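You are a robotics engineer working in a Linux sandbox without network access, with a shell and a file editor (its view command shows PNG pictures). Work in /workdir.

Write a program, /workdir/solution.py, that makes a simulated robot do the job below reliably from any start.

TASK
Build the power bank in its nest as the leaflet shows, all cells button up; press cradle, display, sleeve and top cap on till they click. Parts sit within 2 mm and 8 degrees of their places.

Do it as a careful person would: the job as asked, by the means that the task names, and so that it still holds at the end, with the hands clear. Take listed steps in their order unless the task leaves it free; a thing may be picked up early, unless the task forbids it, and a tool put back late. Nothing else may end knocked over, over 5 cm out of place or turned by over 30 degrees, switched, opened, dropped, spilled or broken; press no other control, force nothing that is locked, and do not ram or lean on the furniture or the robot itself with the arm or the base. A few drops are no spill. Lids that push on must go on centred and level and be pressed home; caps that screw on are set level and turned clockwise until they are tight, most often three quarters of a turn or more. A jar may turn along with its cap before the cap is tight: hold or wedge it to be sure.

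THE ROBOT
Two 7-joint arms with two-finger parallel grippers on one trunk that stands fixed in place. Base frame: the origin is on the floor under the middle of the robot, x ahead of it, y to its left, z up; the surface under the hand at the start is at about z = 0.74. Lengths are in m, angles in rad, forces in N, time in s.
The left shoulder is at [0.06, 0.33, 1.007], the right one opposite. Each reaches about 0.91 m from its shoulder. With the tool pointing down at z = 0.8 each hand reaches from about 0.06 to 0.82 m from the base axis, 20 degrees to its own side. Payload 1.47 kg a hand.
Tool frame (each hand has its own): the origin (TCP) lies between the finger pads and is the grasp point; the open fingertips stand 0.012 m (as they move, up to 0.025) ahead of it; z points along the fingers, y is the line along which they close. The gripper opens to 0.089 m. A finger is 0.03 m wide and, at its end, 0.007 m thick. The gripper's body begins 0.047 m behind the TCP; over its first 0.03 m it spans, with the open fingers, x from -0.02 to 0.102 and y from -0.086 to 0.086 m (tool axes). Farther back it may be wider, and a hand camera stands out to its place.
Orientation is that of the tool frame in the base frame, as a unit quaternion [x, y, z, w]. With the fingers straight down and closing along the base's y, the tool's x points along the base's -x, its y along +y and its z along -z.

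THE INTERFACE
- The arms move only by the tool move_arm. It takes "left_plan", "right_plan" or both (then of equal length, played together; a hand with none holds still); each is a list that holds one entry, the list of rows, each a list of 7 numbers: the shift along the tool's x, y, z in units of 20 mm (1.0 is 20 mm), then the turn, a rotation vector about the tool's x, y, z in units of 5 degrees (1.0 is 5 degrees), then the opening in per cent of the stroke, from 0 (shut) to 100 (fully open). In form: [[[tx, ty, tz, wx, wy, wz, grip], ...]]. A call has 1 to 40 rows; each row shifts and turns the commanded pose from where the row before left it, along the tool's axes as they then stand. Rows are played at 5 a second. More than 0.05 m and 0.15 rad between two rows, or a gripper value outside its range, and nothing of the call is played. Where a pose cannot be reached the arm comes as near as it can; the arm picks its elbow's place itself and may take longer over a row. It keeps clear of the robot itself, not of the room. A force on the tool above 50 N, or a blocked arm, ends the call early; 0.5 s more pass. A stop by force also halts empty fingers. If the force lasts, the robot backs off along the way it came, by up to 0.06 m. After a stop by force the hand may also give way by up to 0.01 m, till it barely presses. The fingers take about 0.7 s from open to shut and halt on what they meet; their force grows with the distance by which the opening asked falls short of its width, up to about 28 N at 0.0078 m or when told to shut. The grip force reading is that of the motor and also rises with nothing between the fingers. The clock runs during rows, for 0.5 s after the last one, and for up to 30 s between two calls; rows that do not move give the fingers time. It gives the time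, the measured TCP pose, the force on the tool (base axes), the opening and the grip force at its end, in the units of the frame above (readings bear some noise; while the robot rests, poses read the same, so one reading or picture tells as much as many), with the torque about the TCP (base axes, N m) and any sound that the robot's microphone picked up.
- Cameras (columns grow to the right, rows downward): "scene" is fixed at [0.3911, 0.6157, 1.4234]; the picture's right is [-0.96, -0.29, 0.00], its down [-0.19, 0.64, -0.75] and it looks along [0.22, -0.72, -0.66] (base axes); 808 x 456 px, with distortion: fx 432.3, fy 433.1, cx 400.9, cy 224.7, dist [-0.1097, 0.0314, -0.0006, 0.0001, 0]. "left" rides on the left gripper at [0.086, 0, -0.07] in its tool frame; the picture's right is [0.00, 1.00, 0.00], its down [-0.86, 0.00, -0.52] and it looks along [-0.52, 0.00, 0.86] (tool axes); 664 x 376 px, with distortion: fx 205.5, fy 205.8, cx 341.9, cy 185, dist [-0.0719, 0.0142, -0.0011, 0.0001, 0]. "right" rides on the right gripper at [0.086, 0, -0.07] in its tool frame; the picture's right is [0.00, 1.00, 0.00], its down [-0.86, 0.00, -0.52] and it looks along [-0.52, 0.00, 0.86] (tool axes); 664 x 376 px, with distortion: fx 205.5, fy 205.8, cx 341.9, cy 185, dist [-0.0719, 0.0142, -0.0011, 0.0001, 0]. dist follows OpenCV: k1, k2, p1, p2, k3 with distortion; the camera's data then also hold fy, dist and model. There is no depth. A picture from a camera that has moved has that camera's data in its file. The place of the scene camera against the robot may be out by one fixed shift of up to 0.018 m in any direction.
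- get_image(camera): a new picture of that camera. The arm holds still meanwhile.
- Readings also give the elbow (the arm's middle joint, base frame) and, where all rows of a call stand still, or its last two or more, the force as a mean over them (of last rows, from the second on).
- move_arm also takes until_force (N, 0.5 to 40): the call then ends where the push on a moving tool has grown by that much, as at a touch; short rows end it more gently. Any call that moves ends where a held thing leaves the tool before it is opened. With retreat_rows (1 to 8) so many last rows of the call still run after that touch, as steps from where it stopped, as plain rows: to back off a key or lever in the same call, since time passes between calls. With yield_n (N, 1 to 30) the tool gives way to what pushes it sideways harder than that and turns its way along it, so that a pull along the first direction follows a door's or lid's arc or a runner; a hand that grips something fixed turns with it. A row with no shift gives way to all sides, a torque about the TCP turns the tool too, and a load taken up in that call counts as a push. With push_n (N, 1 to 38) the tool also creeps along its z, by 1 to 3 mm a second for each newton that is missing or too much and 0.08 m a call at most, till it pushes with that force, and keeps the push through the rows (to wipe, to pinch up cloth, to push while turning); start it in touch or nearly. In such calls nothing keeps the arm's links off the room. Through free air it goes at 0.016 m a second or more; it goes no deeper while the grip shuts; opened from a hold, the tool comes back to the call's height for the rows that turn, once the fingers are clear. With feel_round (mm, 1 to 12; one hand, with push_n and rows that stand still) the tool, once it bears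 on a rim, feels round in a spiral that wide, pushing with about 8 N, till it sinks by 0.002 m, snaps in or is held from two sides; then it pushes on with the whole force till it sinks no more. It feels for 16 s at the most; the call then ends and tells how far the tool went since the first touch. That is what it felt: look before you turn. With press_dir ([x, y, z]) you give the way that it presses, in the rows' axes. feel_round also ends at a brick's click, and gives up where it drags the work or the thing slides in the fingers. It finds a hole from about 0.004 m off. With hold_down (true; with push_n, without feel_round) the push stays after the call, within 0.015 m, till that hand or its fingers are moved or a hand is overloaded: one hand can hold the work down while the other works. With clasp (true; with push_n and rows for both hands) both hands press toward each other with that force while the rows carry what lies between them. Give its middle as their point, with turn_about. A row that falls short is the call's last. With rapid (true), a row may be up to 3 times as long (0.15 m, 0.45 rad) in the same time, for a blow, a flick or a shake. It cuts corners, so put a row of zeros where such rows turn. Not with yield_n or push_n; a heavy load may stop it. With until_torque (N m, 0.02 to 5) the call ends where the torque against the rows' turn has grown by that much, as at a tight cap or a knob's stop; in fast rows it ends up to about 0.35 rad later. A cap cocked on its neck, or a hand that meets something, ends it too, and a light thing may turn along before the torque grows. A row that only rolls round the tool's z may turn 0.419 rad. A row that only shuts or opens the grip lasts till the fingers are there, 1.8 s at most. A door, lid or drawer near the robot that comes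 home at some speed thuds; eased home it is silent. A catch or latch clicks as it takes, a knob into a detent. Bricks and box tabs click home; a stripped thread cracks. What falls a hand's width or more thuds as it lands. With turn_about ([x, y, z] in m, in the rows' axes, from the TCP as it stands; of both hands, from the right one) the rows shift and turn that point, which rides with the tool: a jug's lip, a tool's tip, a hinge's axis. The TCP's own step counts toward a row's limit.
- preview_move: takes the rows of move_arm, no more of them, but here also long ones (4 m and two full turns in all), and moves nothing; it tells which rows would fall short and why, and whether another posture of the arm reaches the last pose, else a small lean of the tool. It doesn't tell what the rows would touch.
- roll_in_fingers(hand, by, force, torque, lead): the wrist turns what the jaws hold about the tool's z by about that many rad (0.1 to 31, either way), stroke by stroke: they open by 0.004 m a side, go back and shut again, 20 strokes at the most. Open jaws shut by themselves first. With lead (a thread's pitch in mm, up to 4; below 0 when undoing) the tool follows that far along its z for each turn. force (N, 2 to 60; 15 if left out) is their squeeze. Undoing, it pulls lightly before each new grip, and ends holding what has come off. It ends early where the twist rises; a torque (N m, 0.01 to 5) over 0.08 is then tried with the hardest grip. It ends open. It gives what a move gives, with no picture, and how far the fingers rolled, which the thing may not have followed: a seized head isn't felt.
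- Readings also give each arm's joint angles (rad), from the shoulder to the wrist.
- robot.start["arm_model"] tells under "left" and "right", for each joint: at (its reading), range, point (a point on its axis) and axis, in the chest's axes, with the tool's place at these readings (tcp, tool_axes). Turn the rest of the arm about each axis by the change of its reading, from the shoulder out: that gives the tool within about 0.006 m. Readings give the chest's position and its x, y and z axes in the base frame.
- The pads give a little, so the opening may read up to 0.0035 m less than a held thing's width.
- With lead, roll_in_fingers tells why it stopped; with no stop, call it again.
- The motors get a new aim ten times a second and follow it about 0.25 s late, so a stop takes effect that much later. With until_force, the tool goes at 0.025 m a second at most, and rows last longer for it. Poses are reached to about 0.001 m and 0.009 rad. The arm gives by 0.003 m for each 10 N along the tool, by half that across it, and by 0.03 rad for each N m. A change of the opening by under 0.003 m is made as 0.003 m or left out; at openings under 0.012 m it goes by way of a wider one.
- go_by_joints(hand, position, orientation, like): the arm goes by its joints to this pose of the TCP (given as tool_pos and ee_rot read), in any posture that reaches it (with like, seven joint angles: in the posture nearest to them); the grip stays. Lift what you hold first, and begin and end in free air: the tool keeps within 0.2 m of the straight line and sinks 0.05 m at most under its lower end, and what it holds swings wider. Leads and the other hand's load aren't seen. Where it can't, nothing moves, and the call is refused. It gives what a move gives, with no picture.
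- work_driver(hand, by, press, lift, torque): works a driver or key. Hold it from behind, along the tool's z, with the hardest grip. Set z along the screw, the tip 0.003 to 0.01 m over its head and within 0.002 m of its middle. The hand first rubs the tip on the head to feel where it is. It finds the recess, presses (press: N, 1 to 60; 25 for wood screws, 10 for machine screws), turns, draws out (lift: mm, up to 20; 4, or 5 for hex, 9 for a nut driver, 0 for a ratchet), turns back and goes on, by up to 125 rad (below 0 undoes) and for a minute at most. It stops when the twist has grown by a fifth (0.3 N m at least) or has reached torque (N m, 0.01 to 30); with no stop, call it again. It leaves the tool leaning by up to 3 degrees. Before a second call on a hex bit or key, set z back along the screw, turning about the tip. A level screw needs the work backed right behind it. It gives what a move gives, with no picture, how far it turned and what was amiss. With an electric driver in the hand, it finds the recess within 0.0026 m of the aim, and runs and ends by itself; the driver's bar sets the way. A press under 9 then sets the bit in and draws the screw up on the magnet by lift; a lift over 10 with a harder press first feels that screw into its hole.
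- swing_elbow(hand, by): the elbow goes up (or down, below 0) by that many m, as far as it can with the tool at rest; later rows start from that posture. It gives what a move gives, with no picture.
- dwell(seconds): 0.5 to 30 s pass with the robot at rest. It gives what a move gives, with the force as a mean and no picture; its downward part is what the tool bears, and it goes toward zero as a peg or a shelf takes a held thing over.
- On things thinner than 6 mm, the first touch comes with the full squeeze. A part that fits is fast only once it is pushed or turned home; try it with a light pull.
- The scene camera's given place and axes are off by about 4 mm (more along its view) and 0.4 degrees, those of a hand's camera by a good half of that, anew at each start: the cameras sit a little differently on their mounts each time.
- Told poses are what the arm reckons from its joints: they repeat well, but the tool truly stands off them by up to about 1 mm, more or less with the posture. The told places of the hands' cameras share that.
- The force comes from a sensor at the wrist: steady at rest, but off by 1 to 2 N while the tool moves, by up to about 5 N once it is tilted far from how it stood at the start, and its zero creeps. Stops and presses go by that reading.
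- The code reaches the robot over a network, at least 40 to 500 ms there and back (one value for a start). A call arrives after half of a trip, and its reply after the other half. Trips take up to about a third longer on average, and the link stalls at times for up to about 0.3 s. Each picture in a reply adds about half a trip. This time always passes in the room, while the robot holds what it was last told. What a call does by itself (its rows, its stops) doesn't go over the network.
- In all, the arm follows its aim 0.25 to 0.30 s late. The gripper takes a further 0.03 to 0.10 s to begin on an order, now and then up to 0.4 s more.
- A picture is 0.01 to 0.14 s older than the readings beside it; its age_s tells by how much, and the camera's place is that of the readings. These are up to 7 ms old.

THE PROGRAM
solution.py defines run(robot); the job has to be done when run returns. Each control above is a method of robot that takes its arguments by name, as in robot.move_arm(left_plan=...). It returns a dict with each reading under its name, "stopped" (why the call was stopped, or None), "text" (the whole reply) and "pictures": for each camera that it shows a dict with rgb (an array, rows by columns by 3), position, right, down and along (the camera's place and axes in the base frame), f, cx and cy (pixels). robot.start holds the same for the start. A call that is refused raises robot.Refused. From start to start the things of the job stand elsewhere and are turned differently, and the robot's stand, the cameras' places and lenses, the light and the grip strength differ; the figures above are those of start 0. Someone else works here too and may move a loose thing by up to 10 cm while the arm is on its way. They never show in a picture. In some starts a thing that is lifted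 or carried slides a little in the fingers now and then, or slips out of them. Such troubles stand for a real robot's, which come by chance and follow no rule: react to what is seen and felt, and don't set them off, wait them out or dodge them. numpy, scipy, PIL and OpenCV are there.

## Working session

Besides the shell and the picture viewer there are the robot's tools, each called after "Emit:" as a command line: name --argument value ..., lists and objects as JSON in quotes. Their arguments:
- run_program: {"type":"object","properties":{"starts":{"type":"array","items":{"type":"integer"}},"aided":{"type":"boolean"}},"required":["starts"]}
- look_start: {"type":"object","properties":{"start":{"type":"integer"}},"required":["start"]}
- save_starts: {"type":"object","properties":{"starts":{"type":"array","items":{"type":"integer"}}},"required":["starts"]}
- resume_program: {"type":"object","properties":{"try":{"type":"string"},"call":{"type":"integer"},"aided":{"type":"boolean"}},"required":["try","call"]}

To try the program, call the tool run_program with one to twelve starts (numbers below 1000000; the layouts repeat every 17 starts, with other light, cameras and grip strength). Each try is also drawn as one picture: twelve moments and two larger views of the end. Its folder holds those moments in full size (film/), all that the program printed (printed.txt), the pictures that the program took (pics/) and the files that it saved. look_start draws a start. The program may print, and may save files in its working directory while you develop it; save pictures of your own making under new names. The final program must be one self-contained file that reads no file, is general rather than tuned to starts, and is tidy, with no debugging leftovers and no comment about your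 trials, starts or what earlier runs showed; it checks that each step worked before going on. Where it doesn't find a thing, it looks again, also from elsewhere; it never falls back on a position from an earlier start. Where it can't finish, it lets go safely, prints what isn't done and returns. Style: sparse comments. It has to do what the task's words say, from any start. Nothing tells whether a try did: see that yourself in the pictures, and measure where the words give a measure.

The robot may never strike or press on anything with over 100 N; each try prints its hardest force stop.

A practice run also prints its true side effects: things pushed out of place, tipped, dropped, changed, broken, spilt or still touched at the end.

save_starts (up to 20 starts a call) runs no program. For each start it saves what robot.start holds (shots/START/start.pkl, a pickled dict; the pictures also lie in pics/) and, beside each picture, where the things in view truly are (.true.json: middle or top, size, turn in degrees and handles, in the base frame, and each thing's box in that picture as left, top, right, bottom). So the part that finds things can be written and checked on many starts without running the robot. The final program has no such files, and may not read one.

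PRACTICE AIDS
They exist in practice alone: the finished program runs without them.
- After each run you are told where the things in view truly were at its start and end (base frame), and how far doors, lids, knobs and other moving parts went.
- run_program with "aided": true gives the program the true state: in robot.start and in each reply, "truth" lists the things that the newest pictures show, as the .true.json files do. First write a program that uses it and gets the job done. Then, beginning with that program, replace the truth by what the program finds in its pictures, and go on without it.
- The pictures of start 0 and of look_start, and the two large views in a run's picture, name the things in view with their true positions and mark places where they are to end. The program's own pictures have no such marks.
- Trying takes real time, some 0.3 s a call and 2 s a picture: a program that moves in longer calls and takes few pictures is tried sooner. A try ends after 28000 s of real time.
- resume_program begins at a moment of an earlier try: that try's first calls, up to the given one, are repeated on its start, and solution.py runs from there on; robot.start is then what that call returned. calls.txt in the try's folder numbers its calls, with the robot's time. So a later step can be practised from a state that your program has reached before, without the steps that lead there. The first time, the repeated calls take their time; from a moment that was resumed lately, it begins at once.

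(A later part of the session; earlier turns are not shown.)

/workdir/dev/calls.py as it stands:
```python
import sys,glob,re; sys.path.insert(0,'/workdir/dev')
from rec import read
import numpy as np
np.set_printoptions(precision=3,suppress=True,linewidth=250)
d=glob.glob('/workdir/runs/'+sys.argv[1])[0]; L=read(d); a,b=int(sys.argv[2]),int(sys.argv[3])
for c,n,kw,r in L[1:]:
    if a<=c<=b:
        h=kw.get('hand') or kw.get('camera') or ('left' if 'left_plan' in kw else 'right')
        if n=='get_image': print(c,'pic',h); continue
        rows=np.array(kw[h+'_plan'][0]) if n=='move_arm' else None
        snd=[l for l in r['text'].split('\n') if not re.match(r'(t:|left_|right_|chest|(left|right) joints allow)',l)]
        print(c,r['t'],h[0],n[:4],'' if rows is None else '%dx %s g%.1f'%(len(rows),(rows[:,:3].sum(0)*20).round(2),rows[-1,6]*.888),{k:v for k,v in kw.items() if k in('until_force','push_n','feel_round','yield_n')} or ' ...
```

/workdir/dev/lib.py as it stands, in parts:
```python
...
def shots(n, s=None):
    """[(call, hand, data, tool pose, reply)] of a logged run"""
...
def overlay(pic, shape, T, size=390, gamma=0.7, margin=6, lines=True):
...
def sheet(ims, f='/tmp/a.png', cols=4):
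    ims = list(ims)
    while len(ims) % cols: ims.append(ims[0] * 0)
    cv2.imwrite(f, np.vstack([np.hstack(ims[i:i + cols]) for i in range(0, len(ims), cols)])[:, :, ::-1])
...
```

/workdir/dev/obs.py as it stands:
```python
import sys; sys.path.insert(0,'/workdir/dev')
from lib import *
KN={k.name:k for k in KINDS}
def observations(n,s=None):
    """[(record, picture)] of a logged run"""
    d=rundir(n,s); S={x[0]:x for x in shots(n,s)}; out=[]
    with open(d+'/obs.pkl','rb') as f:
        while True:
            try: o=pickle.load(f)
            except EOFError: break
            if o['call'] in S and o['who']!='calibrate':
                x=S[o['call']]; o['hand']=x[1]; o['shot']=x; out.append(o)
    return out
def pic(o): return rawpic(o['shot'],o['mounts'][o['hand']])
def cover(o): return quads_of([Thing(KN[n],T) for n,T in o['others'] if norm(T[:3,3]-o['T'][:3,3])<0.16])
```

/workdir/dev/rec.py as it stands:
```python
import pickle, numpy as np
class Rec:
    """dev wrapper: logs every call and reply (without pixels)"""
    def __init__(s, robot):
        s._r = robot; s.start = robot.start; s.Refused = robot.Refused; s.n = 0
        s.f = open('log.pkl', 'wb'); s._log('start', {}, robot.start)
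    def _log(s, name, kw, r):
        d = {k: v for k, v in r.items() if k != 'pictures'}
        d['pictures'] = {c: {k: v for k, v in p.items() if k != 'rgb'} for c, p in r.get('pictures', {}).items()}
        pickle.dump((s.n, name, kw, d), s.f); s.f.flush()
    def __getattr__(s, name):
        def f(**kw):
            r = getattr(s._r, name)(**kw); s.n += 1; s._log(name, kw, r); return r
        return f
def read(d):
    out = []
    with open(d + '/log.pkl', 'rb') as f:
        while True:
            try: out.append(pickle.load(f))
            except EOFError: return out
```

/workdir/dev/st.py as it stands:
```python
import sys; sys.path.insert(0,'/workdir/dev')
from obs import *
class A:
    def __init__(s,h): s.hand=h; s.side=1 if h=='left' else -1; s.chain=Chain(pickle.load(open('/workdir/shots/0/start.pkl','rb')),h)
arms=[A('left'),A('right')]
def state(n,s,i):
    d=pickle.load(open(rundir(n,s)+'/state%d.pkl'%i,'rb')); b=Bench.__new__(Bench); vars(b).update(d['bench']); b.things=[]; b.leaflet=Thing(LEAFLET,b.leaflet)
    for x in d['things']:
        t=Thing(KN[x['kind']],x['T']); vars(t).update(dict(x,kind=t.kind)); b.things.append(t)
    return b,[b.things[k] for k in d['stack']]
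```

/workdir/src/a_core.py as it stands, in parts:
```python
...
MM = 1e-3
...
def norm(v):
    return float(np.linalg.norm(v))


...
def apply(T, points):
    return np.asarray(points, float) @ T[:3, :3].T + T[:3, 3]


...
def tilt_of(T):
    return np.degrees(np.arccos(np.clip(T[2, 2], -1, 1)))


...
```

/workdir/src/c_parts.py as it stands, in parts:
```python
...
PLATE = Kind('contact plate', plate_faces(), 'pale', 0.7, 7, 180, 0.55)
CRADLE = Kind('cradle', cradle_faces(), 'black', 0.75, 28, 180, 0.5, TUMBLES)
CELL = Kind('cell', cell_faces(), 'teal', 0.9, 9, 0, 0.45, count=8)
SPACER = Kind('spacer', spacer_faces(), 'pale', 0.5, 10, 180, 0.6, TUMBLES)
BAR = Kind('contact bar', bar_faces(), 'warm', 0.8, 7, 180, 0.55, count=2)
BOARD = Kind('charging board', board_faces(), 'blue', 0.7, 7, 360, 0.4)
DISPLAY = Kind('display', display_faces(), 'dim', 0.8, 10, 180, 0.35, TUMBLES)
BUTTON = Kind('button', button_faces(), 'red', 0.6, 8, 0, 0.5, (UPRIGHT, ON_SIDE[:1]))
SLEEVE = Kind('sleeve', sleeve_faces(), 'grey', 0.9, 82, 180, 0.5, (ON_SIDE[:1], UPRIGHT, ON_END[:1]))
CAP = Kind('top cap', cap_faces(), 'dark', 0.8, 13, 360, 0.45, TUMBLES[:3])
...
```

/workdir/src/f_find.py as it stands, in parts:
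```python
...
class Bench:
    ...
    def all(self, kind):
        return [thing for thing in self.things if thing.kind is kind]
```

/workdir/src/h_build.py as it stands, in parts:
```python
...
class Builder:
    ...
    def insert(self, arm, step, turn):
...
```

```bash
cd /workdir; grep -v calibrate runs/011_start1/dev.txt | awk '/STEP 4 /{s=1} /STEP 9 /{s=0} !s' | cut -c1-4,11-150 | tr -s ' '
```

```text
 32 nest [569.91 15.04 746.34] -89.93334720411737
 39 nest [570.13 15.49 745.72] -89.99971890380266
 39 nest [570.13 15.49 745.72] -90.0 0.0
 39 rack [ 673.41 -147.65 745.72] 90.0 0.0
 39 cell [ 568.28 -186.07 745.72] -0.0 0.0
 39 cell [ 610.11 -183.72 745.72] 90.1 0.0
 39 cell [619.94 -49.71 745.72] -74.9 0.0
 39 cell [732.04 35.92 745.72] 0.0 0.0
 39 cell [ 685.49 -252.83 745.72] 0.0 0.0
 39 cell [ 621.51 -125.17 745.72] 15.1 0.0
 39 cell [ 730.32 -246.31 745.72] 0.0 0.0
 39 cell [ 729.76 -119.37 745.72] 0.0 0.0
 39 charging board [600.71 270.41 753.72] -90.0 0.0
 39 contact bar [530.79 270.77 753.72] 90.0 0.0
 39 contact bar [485.46 270.66 753.72] 90.0 0.0
 39 button [733.49 192.55 745.72] 90.0 0.0
 39 spacer [671.33 54.51 745.72] 119.5 0.0
 39 contact plate [495.39 145.45 753.72] 89.8 0.0
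 39 cradle [650.61 159.55 745.72] 111.3 0.0
 39 sleeve [ 467.86 -234.08 769.12] 112.3 90.0
 39 top cap [452.64 -99.68 745.66] -135.4 0.4
 39 display [652.28 361.46 743.1 ] 65.2 15.8
 39 ======== STEP 0 contact plate
 39 grasp left 1.3 [-0. 0. 22.63] 0
 42 sight contact plate 0.74 [-0.17 0.04 0.05 -0. 0. -0.18] [495.35 145.62 753.67] 0.0
 44 sight contact plate 0.73 [ 0.38 0.17 -0.01 0. 0. -0.05] [495.18 145.24 753.68] 0.0
 48 gripped 38.5 [-0.26 -0.22 0.31 0.08 0.08 0.07] [ 0. -0.1 0.2]
 51 in hand contact plate 0.64 [-0.46 0.04 -0.33 0.16 0.68 0.08] 38.5
 51 stack left 0.85 [ 0.17 0.16 0.12 -0. 0. 0. ] [570.29 15.32 745.84]
 53 above [0.11 0.12 6.84]
 54 in hand contact plate 0.57 [-0.73 0.05 0.18 0.13 0.19 0.05] 38.5
 55 entry True [-0.39 0.32 1.94] [-0.1 -0.2 -0.2] 0
 56 in hand contact plate 0.55 [-0.77 0.05 0.18 0.14 0.14 0.03] 38.5
 62 stack left 0.76 [ 0.42 -0.06 0.16 -0. -0. -0.02] [570.23 14.9 746. ]
 62 inspect contact plate 0.48 [ 0.45 0.04 -0.12 -0.06 0.09 -0.2 ]
 62 ======== STEP 1 cradle
 62 grasp left 0.7 [-0. 0. 39.72] 0
 65 sight cradle 0.73 [-0.27 0.56 0.04 0. 0. 0.05] [650. 159.6 745.68] 0.0
 67 sight cradle 0.69 [-0.63 -0.23 -0.01 0. 0. -0.03] [649.99 160.27 745.69] 0.0
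 71 gripped 42.5 [-0.02 -0.02 0.21 0.16 0.03 -0.1 ] [-0.1 0. -0.2]
 74 in hand cradle 0.6 [ 0.25 -0.01 0.23 0.07 0.32 0.12] 42.5
 74 stack left 0.76 [-0.44 -0.53 -0.2 -0. -0. 0.03] [569.7 15.34 745.8 ]
 76 above [-0.1 0.54 6.09]
 77 in hand cradle 0.62 [ 0.63 0.06 -0.17 0.2 0.47 0.16] 42.5
 78 entry False [-0.1 0.34 1.49] [-0.1 -0.1 1.5] 0
 79 down 0 True [-0.2 0.44 1.49] [ 0.2 -0.1 0.7] 0
 80 in hand cradle 0.57 [ 0.58 0.04 -0.12 0.19 0.46 0.16] 42.5
 86 stack left 0.76 [0.4 0.4 0.14 0. 0. 0.04] [570.1 14.94 745.94]
 86 inspect cradle 0.34 [-0.11 0.07 1.47 -0.19 -0.03 0.14]
 90 touch [0.17 0.77 1.38] [ 0. -0.2 0.5] 0
 91 press [0.67 0.57 1.18] [ 0. -0.05 -1.62] [-1. 0.4 4.3] 0 
 92 press [1.07 0.47 0.78] [-0.25 0.05 -4.62] [-1.4 1.2 8.3] 0 
 93 press [1.47 0.37 0.58] [-0.6 0.35 -7.62] [-3.4 2.5 13. ] 0 
 94 press [1.57 0.37 0.48] [ -1.45 0.97 -10.62] [-3.4 2.7 15.4] 0 
 95 press [1.57 0.37 0.28] [ -2.3 1.65 -13.62] [-3.6 3.1 19.2] 0 
 96 press [ 1.07 0.87 -0.72] [ -3.2 2.42 -16.62] [-5.4 4. 22.8] 1 
 101 stack left 0.77 [-0.58 0.55 0.13 -0. 0. 0.01] [570.65 15.53 746.07]
 101 inspect cradle 0.38 [-0.12 -0.09 0.79 -0.02 -0.04 0.03]
 101 ======== STEP 2 cell
 101 grasp right 0.8 [ 0. -0. 77.2] 0
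 105 sight cell 0.72 [ 0.69 0.55 0.01 -0. -0. -0. ] [620.81 -49.84 745.72] 0.0
 107 sight cell 0.57 [ 0.24 0.45 0. -0. 0. 0. ] [621.25 -50.1 745.72] 0.0
 111 gripped 18.1 [-0.19 0.23 0.02 -0.03 0.11 -0.06] [-0.5 0.1 0.7]
 114 in hand cell 0.62 [-6.11 0.16 4. 0.32 3.1 -0.01] 18.1
 114 stack right 0.78 [ 1.17 -0.6 -0.02 -0. 0. 0.02] [570.05 14.36 746.05]
 116 above [ 0.45 -0.27 27.67]
 117 in hand cell 0.57 [-3.95 0.12 1.93 -0.22 2.28 0. ] 18.1
 118 entry False [ 0.15 -0.27 21.47] [-0.8 0.5 0.2] 0
 120 down 0 True [ 0.55 0.03 -0.63] [-0.9 0. 0.8] 0
 121 in hand cell 0.64 [-5.21 0.06 3.05 -0.29 3.23 -0. ] 18.1
 127 stack right 0.75 [ 0.08 0.5 0.1 -0. 0. -0.01] [570.55 14.28 746.15]
 127 inspect cell 0.77 [-0.04 0. -0.73 -0.03 0.06 -0. ]
 127 ======== STEP 3 cell
 127 grasp right 0.5 [ 0. -0. 77.2] 0
 130 sight cell 0.73 [-0.46 -0.61 0. -0. -0. -0. ] [ 621.05 -124.56 745.72] 0.0
 132 sight cell 0.53 [ 0.27 0.42 0. 0. 0. -0. ] [ 621.32 -124.98 745.72] 0.0
 136 gripped 18.5 [ 0.18 -0.48 -0.58 0.11 0.23 -0.03] [-0.8 0.2 0.5]
 139 in hand cell 0.62 [-3.91 -0.01 2.48 -0.43 2.7 0. ] 18.5
 139 stack right 0.75 [-0.39 -0.65 -0.01 -0. 0. 0. ] [569.9 14.67 746.14]
 141 above [ 0.36 0.06 26.68]
 142 in hand cell 0.5 [-2.92 0.06 1.41 0.21 1.43 -0. ] 18.5
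 143 entry False [-0.14 0.16 21.68] [ 0.3 1. -0.2] 0
 144 down 14 False [-0.14 0.46 14.58] [-0.7 0.3 0. ] 0
 145 in hand cell 0.53 [-2.89 0.04 1.35 0.02 1.37 0. ] 18.5
 150 stack right 0.74 [ 0.37 0.35 0.06 -0. 0. 0. ] [570.26 14.3 746.2 ]
 150 inspect cell 0.79 [ 0.44 0.22 -0.66 0. 0.09 -0. ]
 265 ======== STEP 9 cell
 265 grasp right 0.7 [-0. 0. 77.2] 0
 268 sight cell 0.71 [-0.19 -0.68 0. -0. -0. -0. ] [ 730.13 -245.63 745.72] 0.0
 270 sight cell 0.46 [ 0.71 0.48 0. 0. -0. -0. ] [ 730.84 -246.11 745.72] 0.0
 274 gripped 18.1 [-0.14 0.39 -0.28 -0.11 -0.11 0. ] [-0.7 0.1 0.6]
 277 in hand cell 0.59 [-2.69 -0.09 1.22 0.28 1.05 -0.01] 18.1
 277 stack right 0.75 [-0.54 -0.36 -0.03 -0. -0. -0.01] [569.8 15.21 745.84]
 279 above [-0.22 0.01 26.98]
 280 in hand cell 0.49 [-2.9 0.19 0.95 0.06 1.89 -0. ] 18.1
 281 entry True [ 0.68 0.01 23.18] [0.3 0.1 0.7] 0
 282 in hand cell 0.48 [-2.56 -0.1 0.51 -0. 1.64 0.01] 18.1
 287 stack right 0.76 [ 0.52 -0.1 0.09 -0. -0. 0.02] [569.7 14.69 745.93]
 287 inspect cell 0.49 [ 0.1 -0.11 -0.37 0.02 0.02 -0. ]
 287 ======== STEP 10 spacer
 287 grasp left 1.0 [-0. 0. 26.12] 0
 291 sight spacer 0.81 [-0.13 0.1 0.07 0. 0. 0.08] [671.19 54.58 745.66] 0.0
 293 sight spacer 0.75 [-0.14 0.52 0.05 0. 0. -0.03] [670.67 54.44 745.61] 0.0
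 297 gripped 42.5 [-0.48 -0.08 -0.47 0.1 -0.06 -0.26] [-0.2 -0.3 -0.4]
 300 in hand spacer 0.65 [-0.8 -0.09 0.68 -0.2 -0.07 0.13] 42.5
 300 stack left 0.73 [-0.72 0.82 -0.12 -0. 0. -0.14] [570.52 15.42 745.81]
 302 above [ 0.37 -0.47 10.5 ]
 303 in hand spacer 0.68 [-1.79 -0.16 1.77 -0.21 -0.66 0.1 ] 42.5
 304 entry False [-0.43 -0.07 3.4 ] [-0.2 -0.4 -0.4] 1
 306 down 0 True [ 0.07 -0.37 -1.2 ] [ 0. -0.2 0.4] 1
 307 in hand spacer 0.62 [-1.18 0.14 0.93 0.02 -0.15 0.45] 42.5
 313 stack left 0.67 [ 0.09 0.13 -0.39 -0. 0. -0.06] [570.65 15.33 745.42]
 313 inspect spacer 0.71 [ 0.25 -0.17 -1.71 -0.05 -0.07 -0.18]
 313 ======== STEP 11 contact bar
 313 grasp left 1.9 [-0. 0. 28.54] 0
 316 sight contact bar 0.81 [0.29 0.8 0.02 0. 0. 0.05] [529.99 270.48 753.7 ] 0.0
 318 sight contact bar 0.74 [ 0.24 0.25 0. -0. 0. -0.37] [529.74 270.25 753.7 ] 0.0
 322 gripped 1.9 [-0.55 -0.17 0.04 -0.08 -0.08 -0.1 ] [ 0.1 -0.3 0. ]
 325 in hand contact bar 0.7 [-0.04 0.08 -0.52 0.01 0.02 0. ] 1.9
 325 stack left 0.67 [ 0.13 -0.14 -0.36 -0. 0. 0.08] [570.51 15.21 745.06]
 327 above [-0.54 0.81 4.65]
 328 in hand contact bar 0.58 [-0. 0. -0. 0. 0. -0.] 1.9
 329 entry False [0.16 0.31 0.15] [ 0. -0.2 1.4] 1
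 330 in hand contact bar 0.54 [ 0.01 0. 0. 0. -0. 0. ] 1.9
 336 stack left 0.7 [ 0.43 -0.35 -0.45 -0. 0. -0.02] [570.16 14.78 744.61]
 336 inspect contact bar 0.65 [ 0.3 -0.24 0.01 -0. 0.01 -0.04]
 336 ======== STEP 12 contact bar
 336 grasp left 1.9 [-0. 0. 28.54] 0
 339 sight contact bar 0.83 [ 0.53 0.51 0.02 -0. 0. -0.01] [484.95 270.13 753.7 ] 0.0
 341 sight contact bar 0.72 [-0.12 0.21 0. -0. 0. -0.05] [484.75 270.25 753.7 ] 0.0
 345 gripped 1.9 [ 0.15 -0.35 -0.66 -0.16 -0. 0.02] [ 0. -0.3 -0.2]
 348 in hand contact bar 0.71 [ 0.03 0.18 -0.57 -0.01 0.13 0. ] 1.9
 348 stack left 0.7 [-0.36 0.48 -0.04 -0. 0. 0.02] [570.63 15.14 744.57]
 350 above [0.15 0.39 5.06]
 351 in hand contact bar 0.62 [-0.07 -0. -0.03 -0. 0.02 0. ] 1.9
 352 entry False [0.35 0.19 0.46] [-0.3 -0.5 1.5] 1
 353 in hand contact bar 0.52 [ 0.01 0. 0. 0. -0. -0. ] 1.9
 359 stack left 0.71 [ 0.62 0.14 0.01 -0. 0. -0.02] [570.77 14.52 744.59]
 359 inspect contact bar 0.36 [ 0.21 -0.26 0.01 0. 0.01 0.14]
 359 ======== STEP 13 charging board
 359 grasp left 1.2 [-0. 0. 21.77] 0
 362 sight charging board 0.46 [-0.08 -1.02 0.01 -0. 0. -0.03] [599.69 270.33 753.72] 0.0
 364 sight charging board 0.48 [-0.32 -0.25 0.01 0. 0. -0.03] [599.44 270.01 753.71] 0.0
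 368 gripped 36.6 [ 0.29 -0.14 -0.01 0. 0. -0.01] [-0.2 -0.4 0. ]
 371 in hand charging board 0.44 [0.07 0.19 0.31 0.37 0.44 0.12] 36.6
 371 stack left 0.68 [-0.36 -0.47 0.5 -0. -0. -0.06] [570.3 14.88 745.09]
 373 above [0.62 1.18 5.96]
 374 in hand charging board 0.43 [-0.45 0.15 0.93 0.08 0.12 0.14] 36.6
 375 entry False [0.32 0.78 0.76] [-0.1 -0.5 0.3] 1
 376 down 0 True [0.32 0.78 0.76] [ 0. -0.5 0.5] 1
 377 in hand charging board 0.41 [-0.47 0.15 0.96 0.07 0.12 0.12] 36.6
 383 stack left 0.47 [ 0.95 0.03 0.11 -0. -0. -0. ] [570.34 13.92 745.21]
 383 inspect charging board 0.33 [ 0.34 0.12 1.77 0.01 -0.07 -0.22]
 383 ======== STEP 14 display
 383 grasp left 2.6 [-0. 0. 30.77] 0
 386 sight display 0.45 [-0.33 -0.97 0. -0. 0. -0.69] [651.25 361.56 743.11] 15.8
 388 sight display 0.57 [ 0.29 -0.16 0. -0. 0. -0.26] [651.22 361.88 743.02] 15.8
 392 gripped 14.1 [ 0.51 0.43 -0.4 -0.31 -0.08 -0.07] [-0.2 -0.4 -0.1]
 395 in hand display 0.57 [-0.49 0.05 0.48 -0.02 -0.94 0.03] 14.1
 395 stack left 0.42 [ 3.5 1.72 0.05 0. -0. 0.05] [572.09 10.31 745.25]
 397 above [ 1.52 -0.13 12.11]
 398 in hand display 0.45 [-0.14 0.02 -0.36 -0. -0.19 0. ] 14.1
 399 entry True [ 0.42 -0.63 12.61] [ 0. -0.5 0.9] 1
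 400 feel [-0.68 1.77 12.71] [ 0.2 -1.3 3.9] 1
 401 in hand display 0.5 [-0.15 0.02 -0.34 -0. -0.16 0. ] 14.1
 407 stack left 0.37 [-0.36 1.94 -0. 0. -0. -0.12] [574.15 10.7 745.25]
 407 inspect display 0.05 [-0. -0. 0. 0. -0. -0.]
 411 touch [ 0.74 -0.48 17.94] [-0.2 -0.4 0.5] 1
 412 press [ 0.04 0.02 17.84] [ 0.69 -0.58 14.94] [ 0.6 -0.9 3.8] 1 
 413 press [ 0.94 -0.48 17.74] [ 0.84 -0.8 11.94] [-0.7 0.1 7.9] 1 
 414 press [ 1.44 -0.68 17.74] [ 0.66 -0.78 8.94] [-1.1 0.1 11.7] 1 
 415 press [ 1.74 -1.08 17.54] [ 0.39 -0.75 5.94] [-1.4 0.9 15.6] 1 
 416 press [ 2.14 -1.18 17.44] [ 0.04 -0.53 2.94] [-2.1 1.2 19.3] 1 
 417 press [ 2.44 -1.38 17.54] [-0.49 -0.23 -0.06] [-3.1 1.4 23.2] 1 
 418 press [ 2.64 -1.38 17.44] [-1.26 0.12 -3.06] [-3.2 1.6 26.7] 1 
 419 press [ 2.64 -1.48 17.34] [-2.06 0.52 -6.06] [-3.1 1.7 30. ] 1 
 420 press [ 2.54 -1.38 17.24] [-2.84 0.95 -9.06] [-2.3 1.8 33.7] 1 
 421 press [ 2.84 -1.58 17.04] [ -3.41 1.4 -12.06] [-3. 2.2 36.1] 1 
 422 press [ 3.14 -1.68 16.44] [ -4.16 1.95 -15.06] [-3.7 2.2 39.6] 1 
 427 stack left 0.28 [ 0.96 0.71 0. -0. -0. -0. ] [575. 9.43 745.25]
 427 inspect display 0.15 [ 0. -0. -0. 0. 0. -0.]
 427 ======== STEP 15 button
 430 sight button 0.77 [-0.16 -0.55 0. 0. 0. 0. ] [732.94 192.68 745.72] 0.0
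 432 sight button 0.58 [ 0.08 -0. 0. -0. -0. 0. ] [732.97 192.75 745.72] 0.0
 436 gripped 8.9 [-0.22 -0.07 0.03 0.06 -0.1 -0. ] [ 0.1 -0.4 0. ]
 440 set down stopped in row 10 (left hand): the force on the tool changed by as much as was asked; the commanded pose now lies on the row's lin
 443 Traceback (most recent call last):
 Filution.py", line 1355, in run
 , i); b.build(STEPS[i])
 ~~~~~~~^^^^^^^^^^
 Filution.py", line 1308, in build
 inv(self.seat(step)) @ grasp.goal
 ^^^^^^^^^^
Attrrror: 'NoneType' object has no attribute 'goal'
```

```bash
cd /workdir; cat > dev/show.py <<'E'
import sys; sys.path.insert(0,'/workdir/dev')
from obs import *
n,s=int(sys.argv[1]),int(sys.argv[2]); calls=list(map(int,sys.argv[3:])); ims=[]
for o in observations(n,s):
    if o['call'] in calls:
        p=pic(o); sh=KN[o['kind']].shape; mg=int(os.environ.get('M',8))
        ims+=[overlay(p,sh,o['T'],lines=False,margin=mg),overlay(p,sh,o['T'],margin=mg)][:int(os.environ.get('K',2))]
sheet(ims)
E
cat > dev/truth.py <<'E'
import sys,glob; sys.path.insert(0,'/workdir/dev')
from rec import read
L=read(glob.glob('/workdir/runs/%03d_start%s'%(int(sys.argv[1]),sys.argv[2]))[0]); last=None
for c,n,kw,r in L:
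    if n=='get_image' and int(sys.argv[3])<=c<=int(sys.argv[4]):
        x=[(t['name'].split()[-1],t['centre'],t['yaw'],t['tilt'],t['foot_top_z']) for t in r.get('truth',[]) if any(k in t['name'] for k in sys.argv[5:])]
        if x!=last: print(c,*x)
        last=x
E
python3 dev/show.py 11 1 362 383 359 395; python3 dev/truth.py 11 1 300 430 'charging' spacer
```

```text
300 ('spacer', [0.569, 0.072, 0.885], -90.0, 0, [0.875, 0.895]) ('board', [0.6, 0.27, 0.76], -90.0, 0, [0.754, 0.765])
303 ('spacer', [0.571, 0.014, 0.836], -90.0, 0, [0.826, 0.846]) ('board', [0.6, 0.27, 0.76], -90.0, 0, [0.754, 0.765])
307 ('spacer', [0.571, 0.014, 0.825], -90.0, 0, [0.815, 0.835]) ('board', [0.6, 0.27, 0.76], -90.0, 0, [0.754, 0.765])
313 ('spacer', [0.571, 0.015, 0.825], -90.0, 0, [0.815, 0.835]) ('board', [0.6, 0.27, 0.76], -90.0, 0, [0.754, 0.765])
328 ('spacer', [0.57, 0.015, 0.825], -90.0, 0, [0.815, 0.835]) ('board', [0.6, 0.27, 0.76], -90.0, 0, [0.754, 0.765])
330 ('spacer', [0.571, 0.015, 0.825], -90.0, 0, [0.815, 0.835]) ('board', [0.6, 0.27, 0.76], -90.0, 0, [0.754, 0.765])
371 ('spacer', [0.571, 0.015, 0.825], -90.0, 0, [0.815, 0.835]) ('board', [0.571, 0.071, 0.896], 90.0, 1, [0.89, 0.902])
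374 ('spacer', [0.571, 0.015, 0.825], -90.0, 0, [0.815, 0.835]) ('board', [0.571, 0.015, 0.843], 90.0, 1, [0.837, 0.849])
377 ('spacer', [0.571, 0.015, 0.825], -90.0, 0, [0.815, 0.835]) ('board', [0.571, 0.015, 0.838], 90.0, 1, [0.832, 0.844])
383 ('spacer', [0.571, 0.015, 0.825], -90.0, 0, [0.815, 0.835]) ('board', [0.571, 0.015, 0.837], 90.0, 0, [0.832, 0.843])
398 ('spacer', [0.572, 0.013, 0.825], -90.0, 1, [0.814, 0.836]) ('board', [0.573, 0.013, 0.837], 90.0, 1, [0.831, 0.844])
401 ('spacer', [0.57, 0.016, 0.825], -90.0, 0, [0.815, 0.835]) ('board', [0.57, 0.016, 0.837], 90.0, 0, [0.832, 0.843])
407 ('spacer', [0.57, 0.015, 0.825], -90.0, 0, [0.815, 0.835]) ('board', [0.57, 0.015, 0.837], 90.0, 0, [0.832, 0.843])
427 ('spacer', [0.571, 0.014, 0.825], -90.0, 0, [0.815, 0.835]) ('board', [0.57, 0.014, 0.837], 90.0, 0, [0.832, 0.843])
```

View /tmp/a.png

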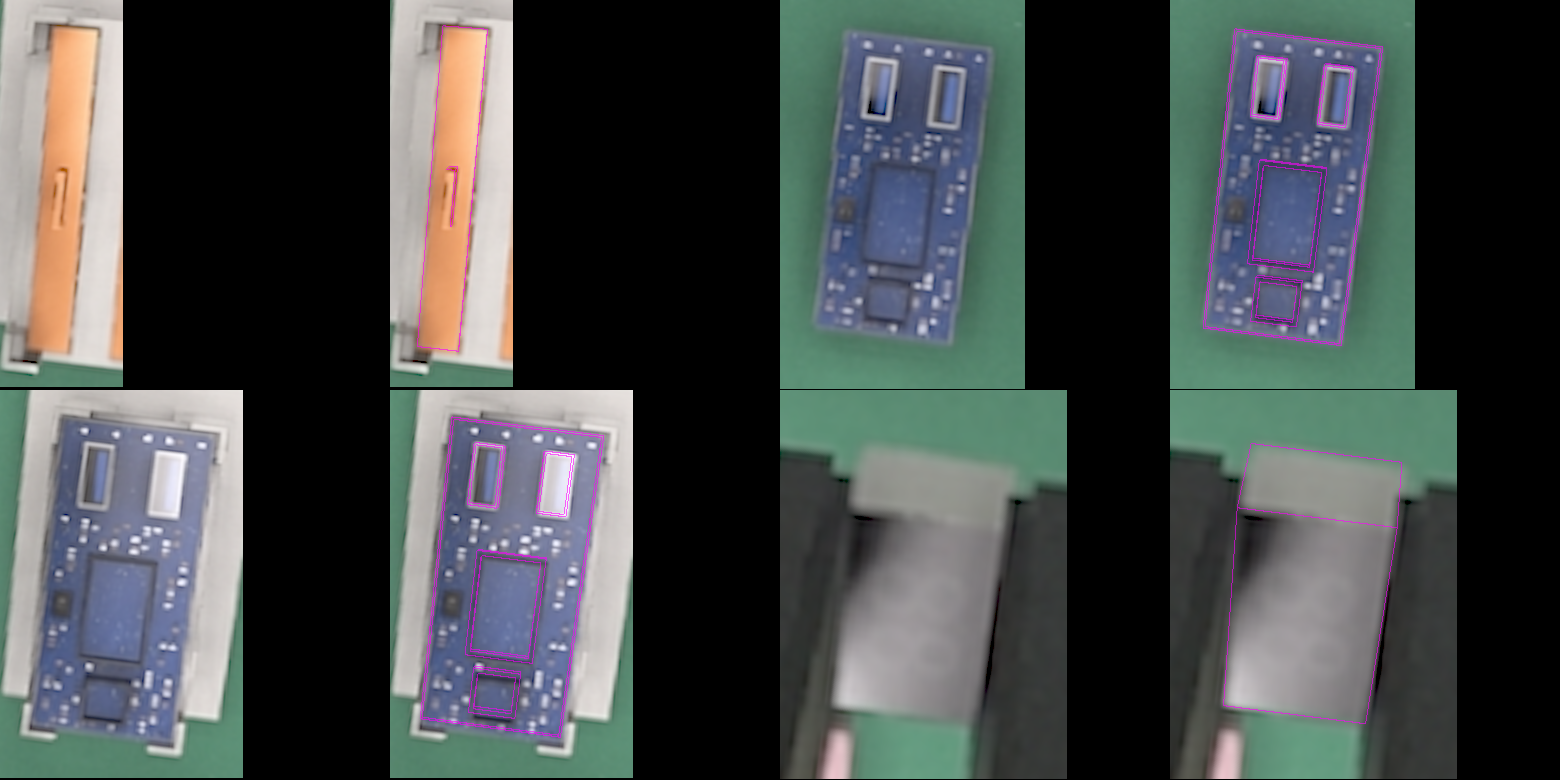

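```bash
cd /workdir; python3 dev/calls.py '011_start1' 393 411; python3 - <<'E'
import sys; sys.path.insert(0,'/workdir/dev')
from lib import *
S={x[0]:x for x in shots(11,1)}
sheet([S[c][2]['rgb'] for c in (395,398,401,407)],cols=2)
E
```

```text
393 543.5 l move 5x [ -31.86    9.07 -116.74] g0.0  [652.7 370.4 894.5] [-0.1, -0.3, -0.6] w14.1  
394 546.7 l go_b   [570.4  62.4 924.6] [-0.3, -0.4, -0.3] w14.1  
395 pic left
396 548.6 l move 3x [42.08 -1.66 38.56] g0.0  [572.6  20.7 887. ] [-0.1, -0.5, 0.0] w14.1  
397 549.8 l move 2x [ 5.08  0.52 30.  ] g0.0  [573.7  15.5 865.1] [-1.9, 2.4, 11.9] w14.1  
398 pic left
399 551.7 l move 7x [0.01 0.   5.5 ] g0.0 {'until_force': 2.5} [572.6  15.  865.6] [0.0, -0.5, 0.9] w14.1  stopped in row 4 (left hand): the force on the tool changed by as much as was asked; the commanded pose now li
400 569.2 l move 2x [0. 0. 0.] g0.0 {'push_n': 4, 'feel_round': 2} [571.5  17.4 865.7] [0.2, -1.3, 3.9] w14.1  the left tool went since the first touch: [-0.001, 0.0016, 0.0]
401 pic left
402 571.3 l move 2x [0. 0. 0.] g18.1  [571.6  17.3 865.7] [-0.2, -0.5, -0.2] w18.1  
403 572.4 l move 2x [0. 0. 0.] g18.1  [571.6  17.3 865.8] [-0.1, -0.4, -0.2] w18.1  
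404 573.3 l move 1x [  0.   -0.  -10.8] g18.1  [570.7  18.5 873.6] [-0.1, -0.6, -0.2] w18.1  
405 574.2 l move 1x [ 0.02  0.01 -3.94] g18.1  [570.8  18.  877.3] [0.0, -0.3, -0.2] w18.1  
406 575.5 l move 3x [-50.69   0.27 -32.4 ] g18.1  [569.9  68.9 909.6] [-0.5, -0.3, -0.4] w18.1  
407 pic left
408 577.6 l move 3x [52.75 -2.23 46.2 ] g18.1  [573.9  16.2 864.3] [-0.1, -0.3, 0.1] w18.1  
409 579.0 l move 1x [0.   0.   9.24] g0.0  [575.5  15.  862.9] [-1.1, 0.4, 11.0] w14.1  
410 580.1 l move 2x [0. 0. 0.] g0.0  [575.5  15.  862.9] [-0.9, 0.5, 11.0] w14.1  
411 581.5 l move 19x [ 0.  0. 18.] g0.0 {'until_force': 2} [575.   15.  863.2] [-0.2, -0.4, 0.5] w14.1  stopped in row 3 (left hand): the force on the tool changed by as much as was asked; the commanded pose now li
```

View /tmp/a.png

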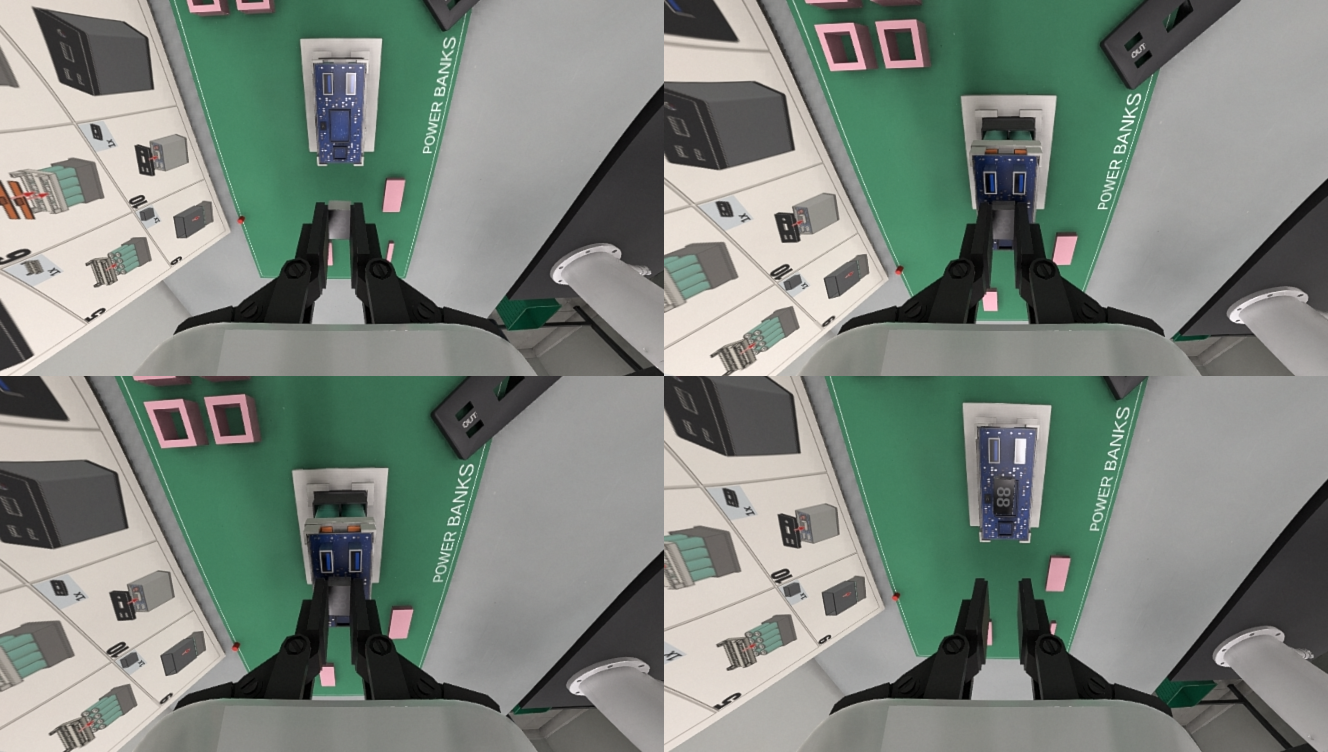

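```bash
cd /workdir; for s in 0 5 6; do echo == $s; grep -E "STEP|entry|feel|down |touch|inspect|grasp" runs/011_start$s/dev.txt | cut -c11-150 | tr -s ' ' | sed 's/ ======== STEP/\n/' | awk '/inspect/{print $0; next} {printf "%s |", $0}' | sed 's/\[[^]]*\] \([0-9]\) |/\1|/g; s/contact //g' | grep -v '^$' | cut -c1-260; done; grep -B1 "1 $" runs/011_start[056]/dev.txt | grep press | head -6 | cut -c15-140; python3 - <<'E'
import sys; sys.path.insert(0,'/workdir/dev')
from st import *
b,stack=state(11,0,9)
for t in b.all(CELL): print(six(t.T), t in stack)
print(six(b.leaflet.T))
E
```

```text
== 0
 | 0 plate | grasp left 1.6 0| entry True [ 0.14 -0.13 1.91] 0| inspect plate 0.49 [-0.19 -0.05 -0.42 -0.09 0.08 -0.03]
 | 1 cradle | grasp left 1.1 0| entry True [-0.34 0.16 1.58] 0| inspect cradle 0.35 [ 0.04 -0.22 1.46 -0.29 -0.18 0.03]
 touch [-0.11 0.23 1.26] 0| inspect cradle 0.36 [-0.16 -0.09 0.03 -0.16 0.05 0.1 ]
 | 2 cell | grasp right 0.4 0| entry False [ 0.02 -0.17 21.45] 0| down 0 True [ 0.22 0.23 -0.25] 0| inspect cell 0.74 [ 0.15 0.06 -0.64 0.09 0.01 -0. ]
 | 3 cell | grasp right 0.7 0| entry True [-0.32 -0.13 22.31] 0| inspect cell 0.75 [ 0.1 0.21 -0.49 0.02 0.03 0. ]
 | 4 cell | grasp right 2.0 [-8.81 -5.08 75.79] 10 | entry False [-0.28 -0.02 20.87] 0| down 13 False [-0.08 -0.02 12.97] 0| inspect cell 0.62 [ 0.26 -0.28 0.05 0.08 0.07 -0. ]
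 | 5 cell | grasp right 3.1 [-4.53 -1.21 77.1 ] 20 | entry True [-0.43 -0.07 22.37] 0| inspect cell 0.69 [ 0.14 -0.19 0. 0.06 0.03 -0. ]
 | 6 cell | grasp right 0.7 0| entry True [-0.04 0.09 22.65] 0| inspect cell 0.58 [-0.23 0.25 -0.18 -0.08 -0.07 0. ]
 | 7 cell | grasp right 0.4 0| entry False [-0.43 0.08 21.65] 0| down 14 False [-0.33 -0.02 14.15] 0| inspect cell 0.69 [-0.48 -0.3 -0.51 0.09 -0.17 -0. ]
 | 8 cell | grasp right 0.5 0| entry True [-0.21 0.15 23.92] 0| feel stopped in row 2 (right hand): it sank and bears again, or is held from two sides; the commanded pose is now the measured one [-0.81  | inspect cell 0.48 [-0.36 -0.42 -0.19 0.11 -0.1 -0. ]
 | 9 cell |, i); b.build(STEPS[i]) |ick(thing, grasp) |ind = grasp.arm, thing.kind |
== 5
 | 0 plate | grasp left 1.3 0| entry False [ 0.18 -0.29 1.57] 0| inspect plate 0.47 [-0.12 0.21 -0.24 -0.06 0.09 -0.11]
 | 1 cradle | grasp left 1.0 0| entry True [-0.1 -0.27 1.51] 0| inspect cradle 0.35 [-0.23 -0.09 1.87 -0.16 -0.11 0. ]
 touch [ 0.38 -0.39 1.45] 0| inspect cradle 0.36 [-0.07 -0.11 1.14 -0.18 -0.07 0.01]
 | 2 cell | grasp right 0.8 0| entry False [-0.26 -0.23 20.3 ] 0| down 0 True [ 0.04 -0.13 -0.8 ] 0| inspect cell 0.78 [ 0.19 0.28 -0.86 -0.02 0.08 -0. ]
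 | 3 cell | grasp left 0.8 0| entry False [-0.03 -0.5 21. ] 1| down 14 False [ 0.17 -0.4 14.1 ] 1| inspect cell 0.57 [-0.02 0.44 -0.48 -0.12 -0.01 -0. ]
 | 4 cell | grasp left 0.9 0| entry False [ 0.22 0.14 21.16] 1| down 14 False [ 0.42 0.34 14.16] 1| inspect cell 0.63 [ 0.23 -0.07 -0.17 0.01 0.07 0. ]
 | 5 cell | grasp left 1.3 [-1.62 1.62 77.18] 10 | entry False [-0.27 -0.22 20.82] 1| down 14 False [ 0.23 -0.22 13.62] 1| inspect cell 0.59 [-0.01 0.06 -0.39 -0.03 -0.01 0. ]
 | 6 cell | grasp right 0.6 0| entry False [-0.2 0.26 21.3 ] 0| down 14 False [ 0. 0.16 14. ] 0| inspect cell 0.69 [-0.06 -0.14 -0.26 0.04 -0.02 -0. ]
 | 7 cell | grasp right 1.3 [-1.98 -1.14 77.18] 10 | entry False [ 0.26 -0.27 21.59] 0| down 14 False [ 0.26 -0.07 14.39] 0| inspect cell 0.68 [ 0.12 -0.1 -0.29 0.04 0.03 -0. ]
 | 8 cell | grasp right 0.7 0| entry True [-1.09 1.1 22.7 ] 0| inspect cell 0.57 [-0.11 0.11 -0.37 -0.04 -0.03 0. ]
 | 9 cell | grasp right 0.7 0| entry False [ 0.05 -0.21 21.26] 0| down 14 False [ 0.15 -0.51 15.16] 0| inspect cell 0.61 [-0. -0.24 -0.54 0.05 -0.01 -0. ]
 | 10 spacer | grasp left 0.7 0| entry False [ 0.07 -0.14 4.58] 1| down 0 True [ 0.07 -0.34 -1.22] 1| inspect spacer 0.65 [ 0.39 -0.21 -1.73 0.05 0.07 -0.06]
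 | 11 bar | grasp left 1.9 0| entry True [0.99 0.19 1.4 ] 1| feel [ 1.39 -0.41 0.6 ] 1| inspect bar 0.55 [ 0.26 -0.22 0.11 -0.04 0.02 0.06]
 | 12 bar | grasp left 1.9 0| entry True [ 0.28 -0.23 0.3 ] 1| inspect bar 0.39 [ 0.14 -0.35 0.03 0.01 0.01 -0.01]
 | 13 charging board | grasp left 1.1 0| entry False [0.23 0.86 0.81] 1| down 0 True [0.53 0.76 0.71] 1| inspect charging board 0.34 [-0.15 0.07 1.04 -0.01 0.08 -0.15]
 | 14 display |, i); b.build(STEPS[i]) |ick(thing, grasp) |ind = grasp.arm, thing.kind |
== 6
 | 0 plate | grasp left 1.2 0| entry True [-0.14 0.42 2.16] 0| inspect plate 0.47 [ 0.33 0.05 -0.12 -0.06 0.14 -0.17]
 | 1 cradle | grasp left 0.7 0| entry True [-0.14 -0.12 1.51] 0| inspect cradle 0.31 [ 0.26 -0.17 1.05 -0.16 0.03 0.15]
 touch [0. 0.38 1.28] 0| inspect cradle 0.41 [-0.29 0.07 0.32 0.06 0.12 -0.18]
 | 2 cell | grasp right 1.0 0| entry False [ 0.16 0.25 20.57] 0| down 0 True [0.16 0.45 0.17] 0| inspect cell 0.78 [-0.5 0. -0.81 0.1 -0.15 0. ]
 | 3 cell | grasp left 0.8 0| entry False [ 0.22 0.17 21.46] 1| down 14 False [ 0.22 0.47 14.56] 1| inspect cell 0.48 [-0.48 -0.11 -0.32 0.03 -0.14 0. ]
 | 4 cell | grasp left 1.1 [-1.14 1.98 77.18] 10 | entry False [-0.01 0.18 21.28] 1| down 13 False [ 0.29 0.18 13.18] 1| inspect cell 0.53 [-0.38 -0.21 -0.3 0.05 -0.11 -0. ]
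 | 5 cell | grasp right 0.9 0| entry False [ 0.45 0.08 20.68] 0| down 14 False [ 0.75 0.38 13.88] 0| inspect cell 0.68 [-0.45 0.44 -0.26 -0.11 -0.14 -0. ]
 | 6 cell | grasp right 2.0 [-0.83 1.43 77.88] 10 | entry True [ 0.74 0.4 23.91] 0| feel stopped in row 2 (right hand): it sank and bears again, or is held from two sides; the commanded pose is now the measured one [-1.26  | inspect cell 0.59 [ 0.15 -0.57 -0.4
 | 7 cell | grasp left 0.3 0| entry False [-0.13 -0.53 21.42] 1| down 14 False [-0.13 -0.33 14.82] 1| inspect cell 0.73 [-0.48 0.34 -0.02 -0.11 -0.15 0. ]
 | 8 cell | grasp right 0.8 0| entry False [ 0.76 0.29 21.18] 0| down 14 False [ 0.26 0.19 14.68] 0| inspect cell 0.55 [-0.69 0.32 -0.57 -0.11 -0.19 0. ]
 | 9 cell | grasp right 0.8 0| entry False [ 0.63 0.2 20.82] 0| down 14 False [ 0.53 -0.1 13.12] 0| inspect cell 0.57 [-0.55 0.22 -0.75 -0.08 -0.17 0. ]
 | 10 spacer | grasp left 1.4 0|, i); b.build(STEPS[i]) |nsert(grasp.arm, step, turn) |
0/dev.txt-  95    34   press [ 0.69 -0.27  0.16] [ -2.8    2.05 -16.74] [-2.7  1.8 20.6] 0 
0/dev.txt:  96    34   press [ 0.09  0.03 -0.74] [ -3.48   2.5  -19.74] [-4.8  3.4 23.9] 1 
5/dev.txt-  96    35   press [ 1.28 -0.69  0.25] [ -3.3    1.83 -16.55] [-3.9  2.9 23.2] 0 
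5/dev.txt:  97    35   press [ 0.38 -0.19 -0.65] [ -4.27   2.55 -19.55] [-4.5  3.2 26.1] 1 
6/dev.txt-  96    35   press [ 0.6  -0.62  0.18] [ -4.77   2.4  -19.72] [-4.9  2.1 27.8] 0 
6/dev.txt:  97    35   press [-0.2  -0.22 -0.72] [ -6.     2.92 -22.72] [-5.7  3.4 31.3] 1 
[630.75 -24.11 759.19   0.    -0.   135.13] True
[630.92 -64.63 759.19   0.     0.    45.13] True
[610.28 -44.56 759.19   0.     0.   -44.87] True
[630.77  -3.82 759.19   0.     0.    45.13] True
[630.54 -44.53 759.19  -0.     0.   -89.87] True
[610.46 -64.61 759.19   0.     0.     0.13] True
[610.14 -24.38 759.19   0.     0.    45.13] True
[ 727.07 -320.15  810.62  180.     -0.      0.  ] False
[818.  16. 740.   0.   0.   1.]
```

```bash
cd /workdir; cat > dev/slips.py <<'E'
import sys; sys.path.insert(0,'/workdir/dev')
from obs import *
NM={'contact plate':PLATE,'lithium cell':CELL,'cell spacer':SPACER,'contact bar':BAR,'charging board':BOARD,'power button cap':BUTTON,'cell cradle':CRADLE,'charge display':DISPLAY,'metal sleeve':SLEEVE,'top cap':CAP}
if __name__=='__main__':
  for s in sys.argv[2:]:
    print('==',s)
    for o in observations(int(sys.argv[1]),int(s)):
        if o['who']!='check_load': continue
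        k=KN[o['kind']]; mid=apply(o['T0'],k.shape.middle); L=o['shot'][4]
        c=[t for t in L.get('truth',[]) if NM.get(t['name']) is k and norm(t['centre']-mid)<.03]
        if c:
            t=min(c,key=lambda t:norm(t['centre']-mid)); R=o['shot'][3][:3,:3]; d=R.T@(t['centre']-mid)/MM; f=R.T@(apply(o['T'],k.shape.middle)-mid)/MM
            if norm(d)>1.6 or t['tilt']>1: print(o['call'],k.name,'true',d.round(1),t['tilt'],'fit',f.round(1),tilt_of(o['T']).round(1),round(o['score'],2))
E
python3 dev/slips.py 11 0 1 5 6; W=200 python3 dev/calls.py '011_start6' 302 305; python3 dev/show.py 11 1 114 117 303 328
```

```text
== 0
== 1
277 cell true [-0.8 -1.1 -0.9] 1 fit [-1.9 -0.3  1.2] 1.2 0.59
348 contact bar true [-0.  -0.1 -0.8] 2 fit [ 0.1  0.2 -0.6] 0.3 0.71
351 contact bar true [ 0.6  0.3 -0.8] 2 fit [-0.1  0.  -0. ] 0.2 0.62
395 display true [-0.1  0.5 -0.7] 3 fit [-0.9  0.1  0.5] 0.9 0.57
398 display true [-0.1 -0.2 -1.2] 2 fit [-0.2  0.  -0.4] 0.3 0.45
401 display true [-0.2  0.5 -0.6] 2 fit [-0.2  0.  -0.3] 0.0 0.5
== 5
335 contact bar true [ 0.4 -0.6 -1.2] 4 fit [0. 0. 0.] 0.2 0.42
== 6
56 contact plate true [-0.4  0.3  1.5] 0 fit [-1.3  0.1  1.5] 0.6 0.51
74 cradle true [0.5 0.7 1.9] 0 fit [-0.2 -0.   0.5] 0.3 0.62
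77 cradle true [0.6 0.6 1.4] 0 fit [ 0.2 -0.   0.1] 0.4 0.6
79 cradle true [0.7 0.7 1.6] 0 fit [ 0.2 -0.   0.1] 0.4 0.54
115 cell true [-1.4 -0.1  1. ] 0 fit [-3.7 -0.1  4.5] 0.7 0.61
118 cell true [-1.6  0.2  0.8] 0 fit [-1.6 -0.2  3. ] 2.6 0.56
170 cell true [1.  0.5 1.6] 1 fit [-0.1 -0.1  0.7] 0.1 0.42
211 cell true [-0.6  1.8 -1.1] 4 fit [-2.3  0.4  2.1] 1.3 0.46
214 cell true [-0.8  2.  -0.9] 4 fit [-0.9 -0.3  0.2] 0.9 0.45
217 cell true [-0.4  1.5 -0.9] 2 fit [-0.9 -0.2  0.4] 0.5 0.47
239 cell true [-1.2 -0.1  1.1] 0 fit [-1.6 -0.4  2.3] 2.6 0.63
260 cell true [-1.3  1.1  1.4] 0 fit [-3.2  0.3  4.2] 0.1 0.61
266 cell true [-1.5  0.2  1.4] 0 fit [-0.7  0.2  1.2] 0.8 0.53
283 cell true [-2.2  0.   0.9] 0 fit [-2.9  0.1  3.2] 0.3 0.58
286 cell true [-1.6  0.2  1.2] 0 fit [-0.8  0.1  0.9] 1.1 0.52
289 cell true [-2.1  0.6  0.7] 0 fit [-0.8  0.2  0.7] 1.0 0.53
302 451.9 l move 5x [ 0.    0.   22.62] g53.3 {'until_force': 5} [651.9 145.5 773. ] [0.3, -0.4, -0.4] w52.8  
303 453.8 l move 2x [0. 0. 0.] g0.0  [651.9 145.5 773.3] [0.1, -0.4, -0.3] w42.4  
304 455.0 l move 2x [0. 0. 0.] g0.0  [651.9 145.5 773.3] [0.4, -0.4, -0.4] w42.4  
305 456.5 l move 4x [ -0.     0.   -96.52] g0.0  [650.7 145.3 868.5] [-0.2, -0.7, -0.8] w0.0  stopped in row 4 (left hand): the held thing left the tool; the commanded pose is now the measured one
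```

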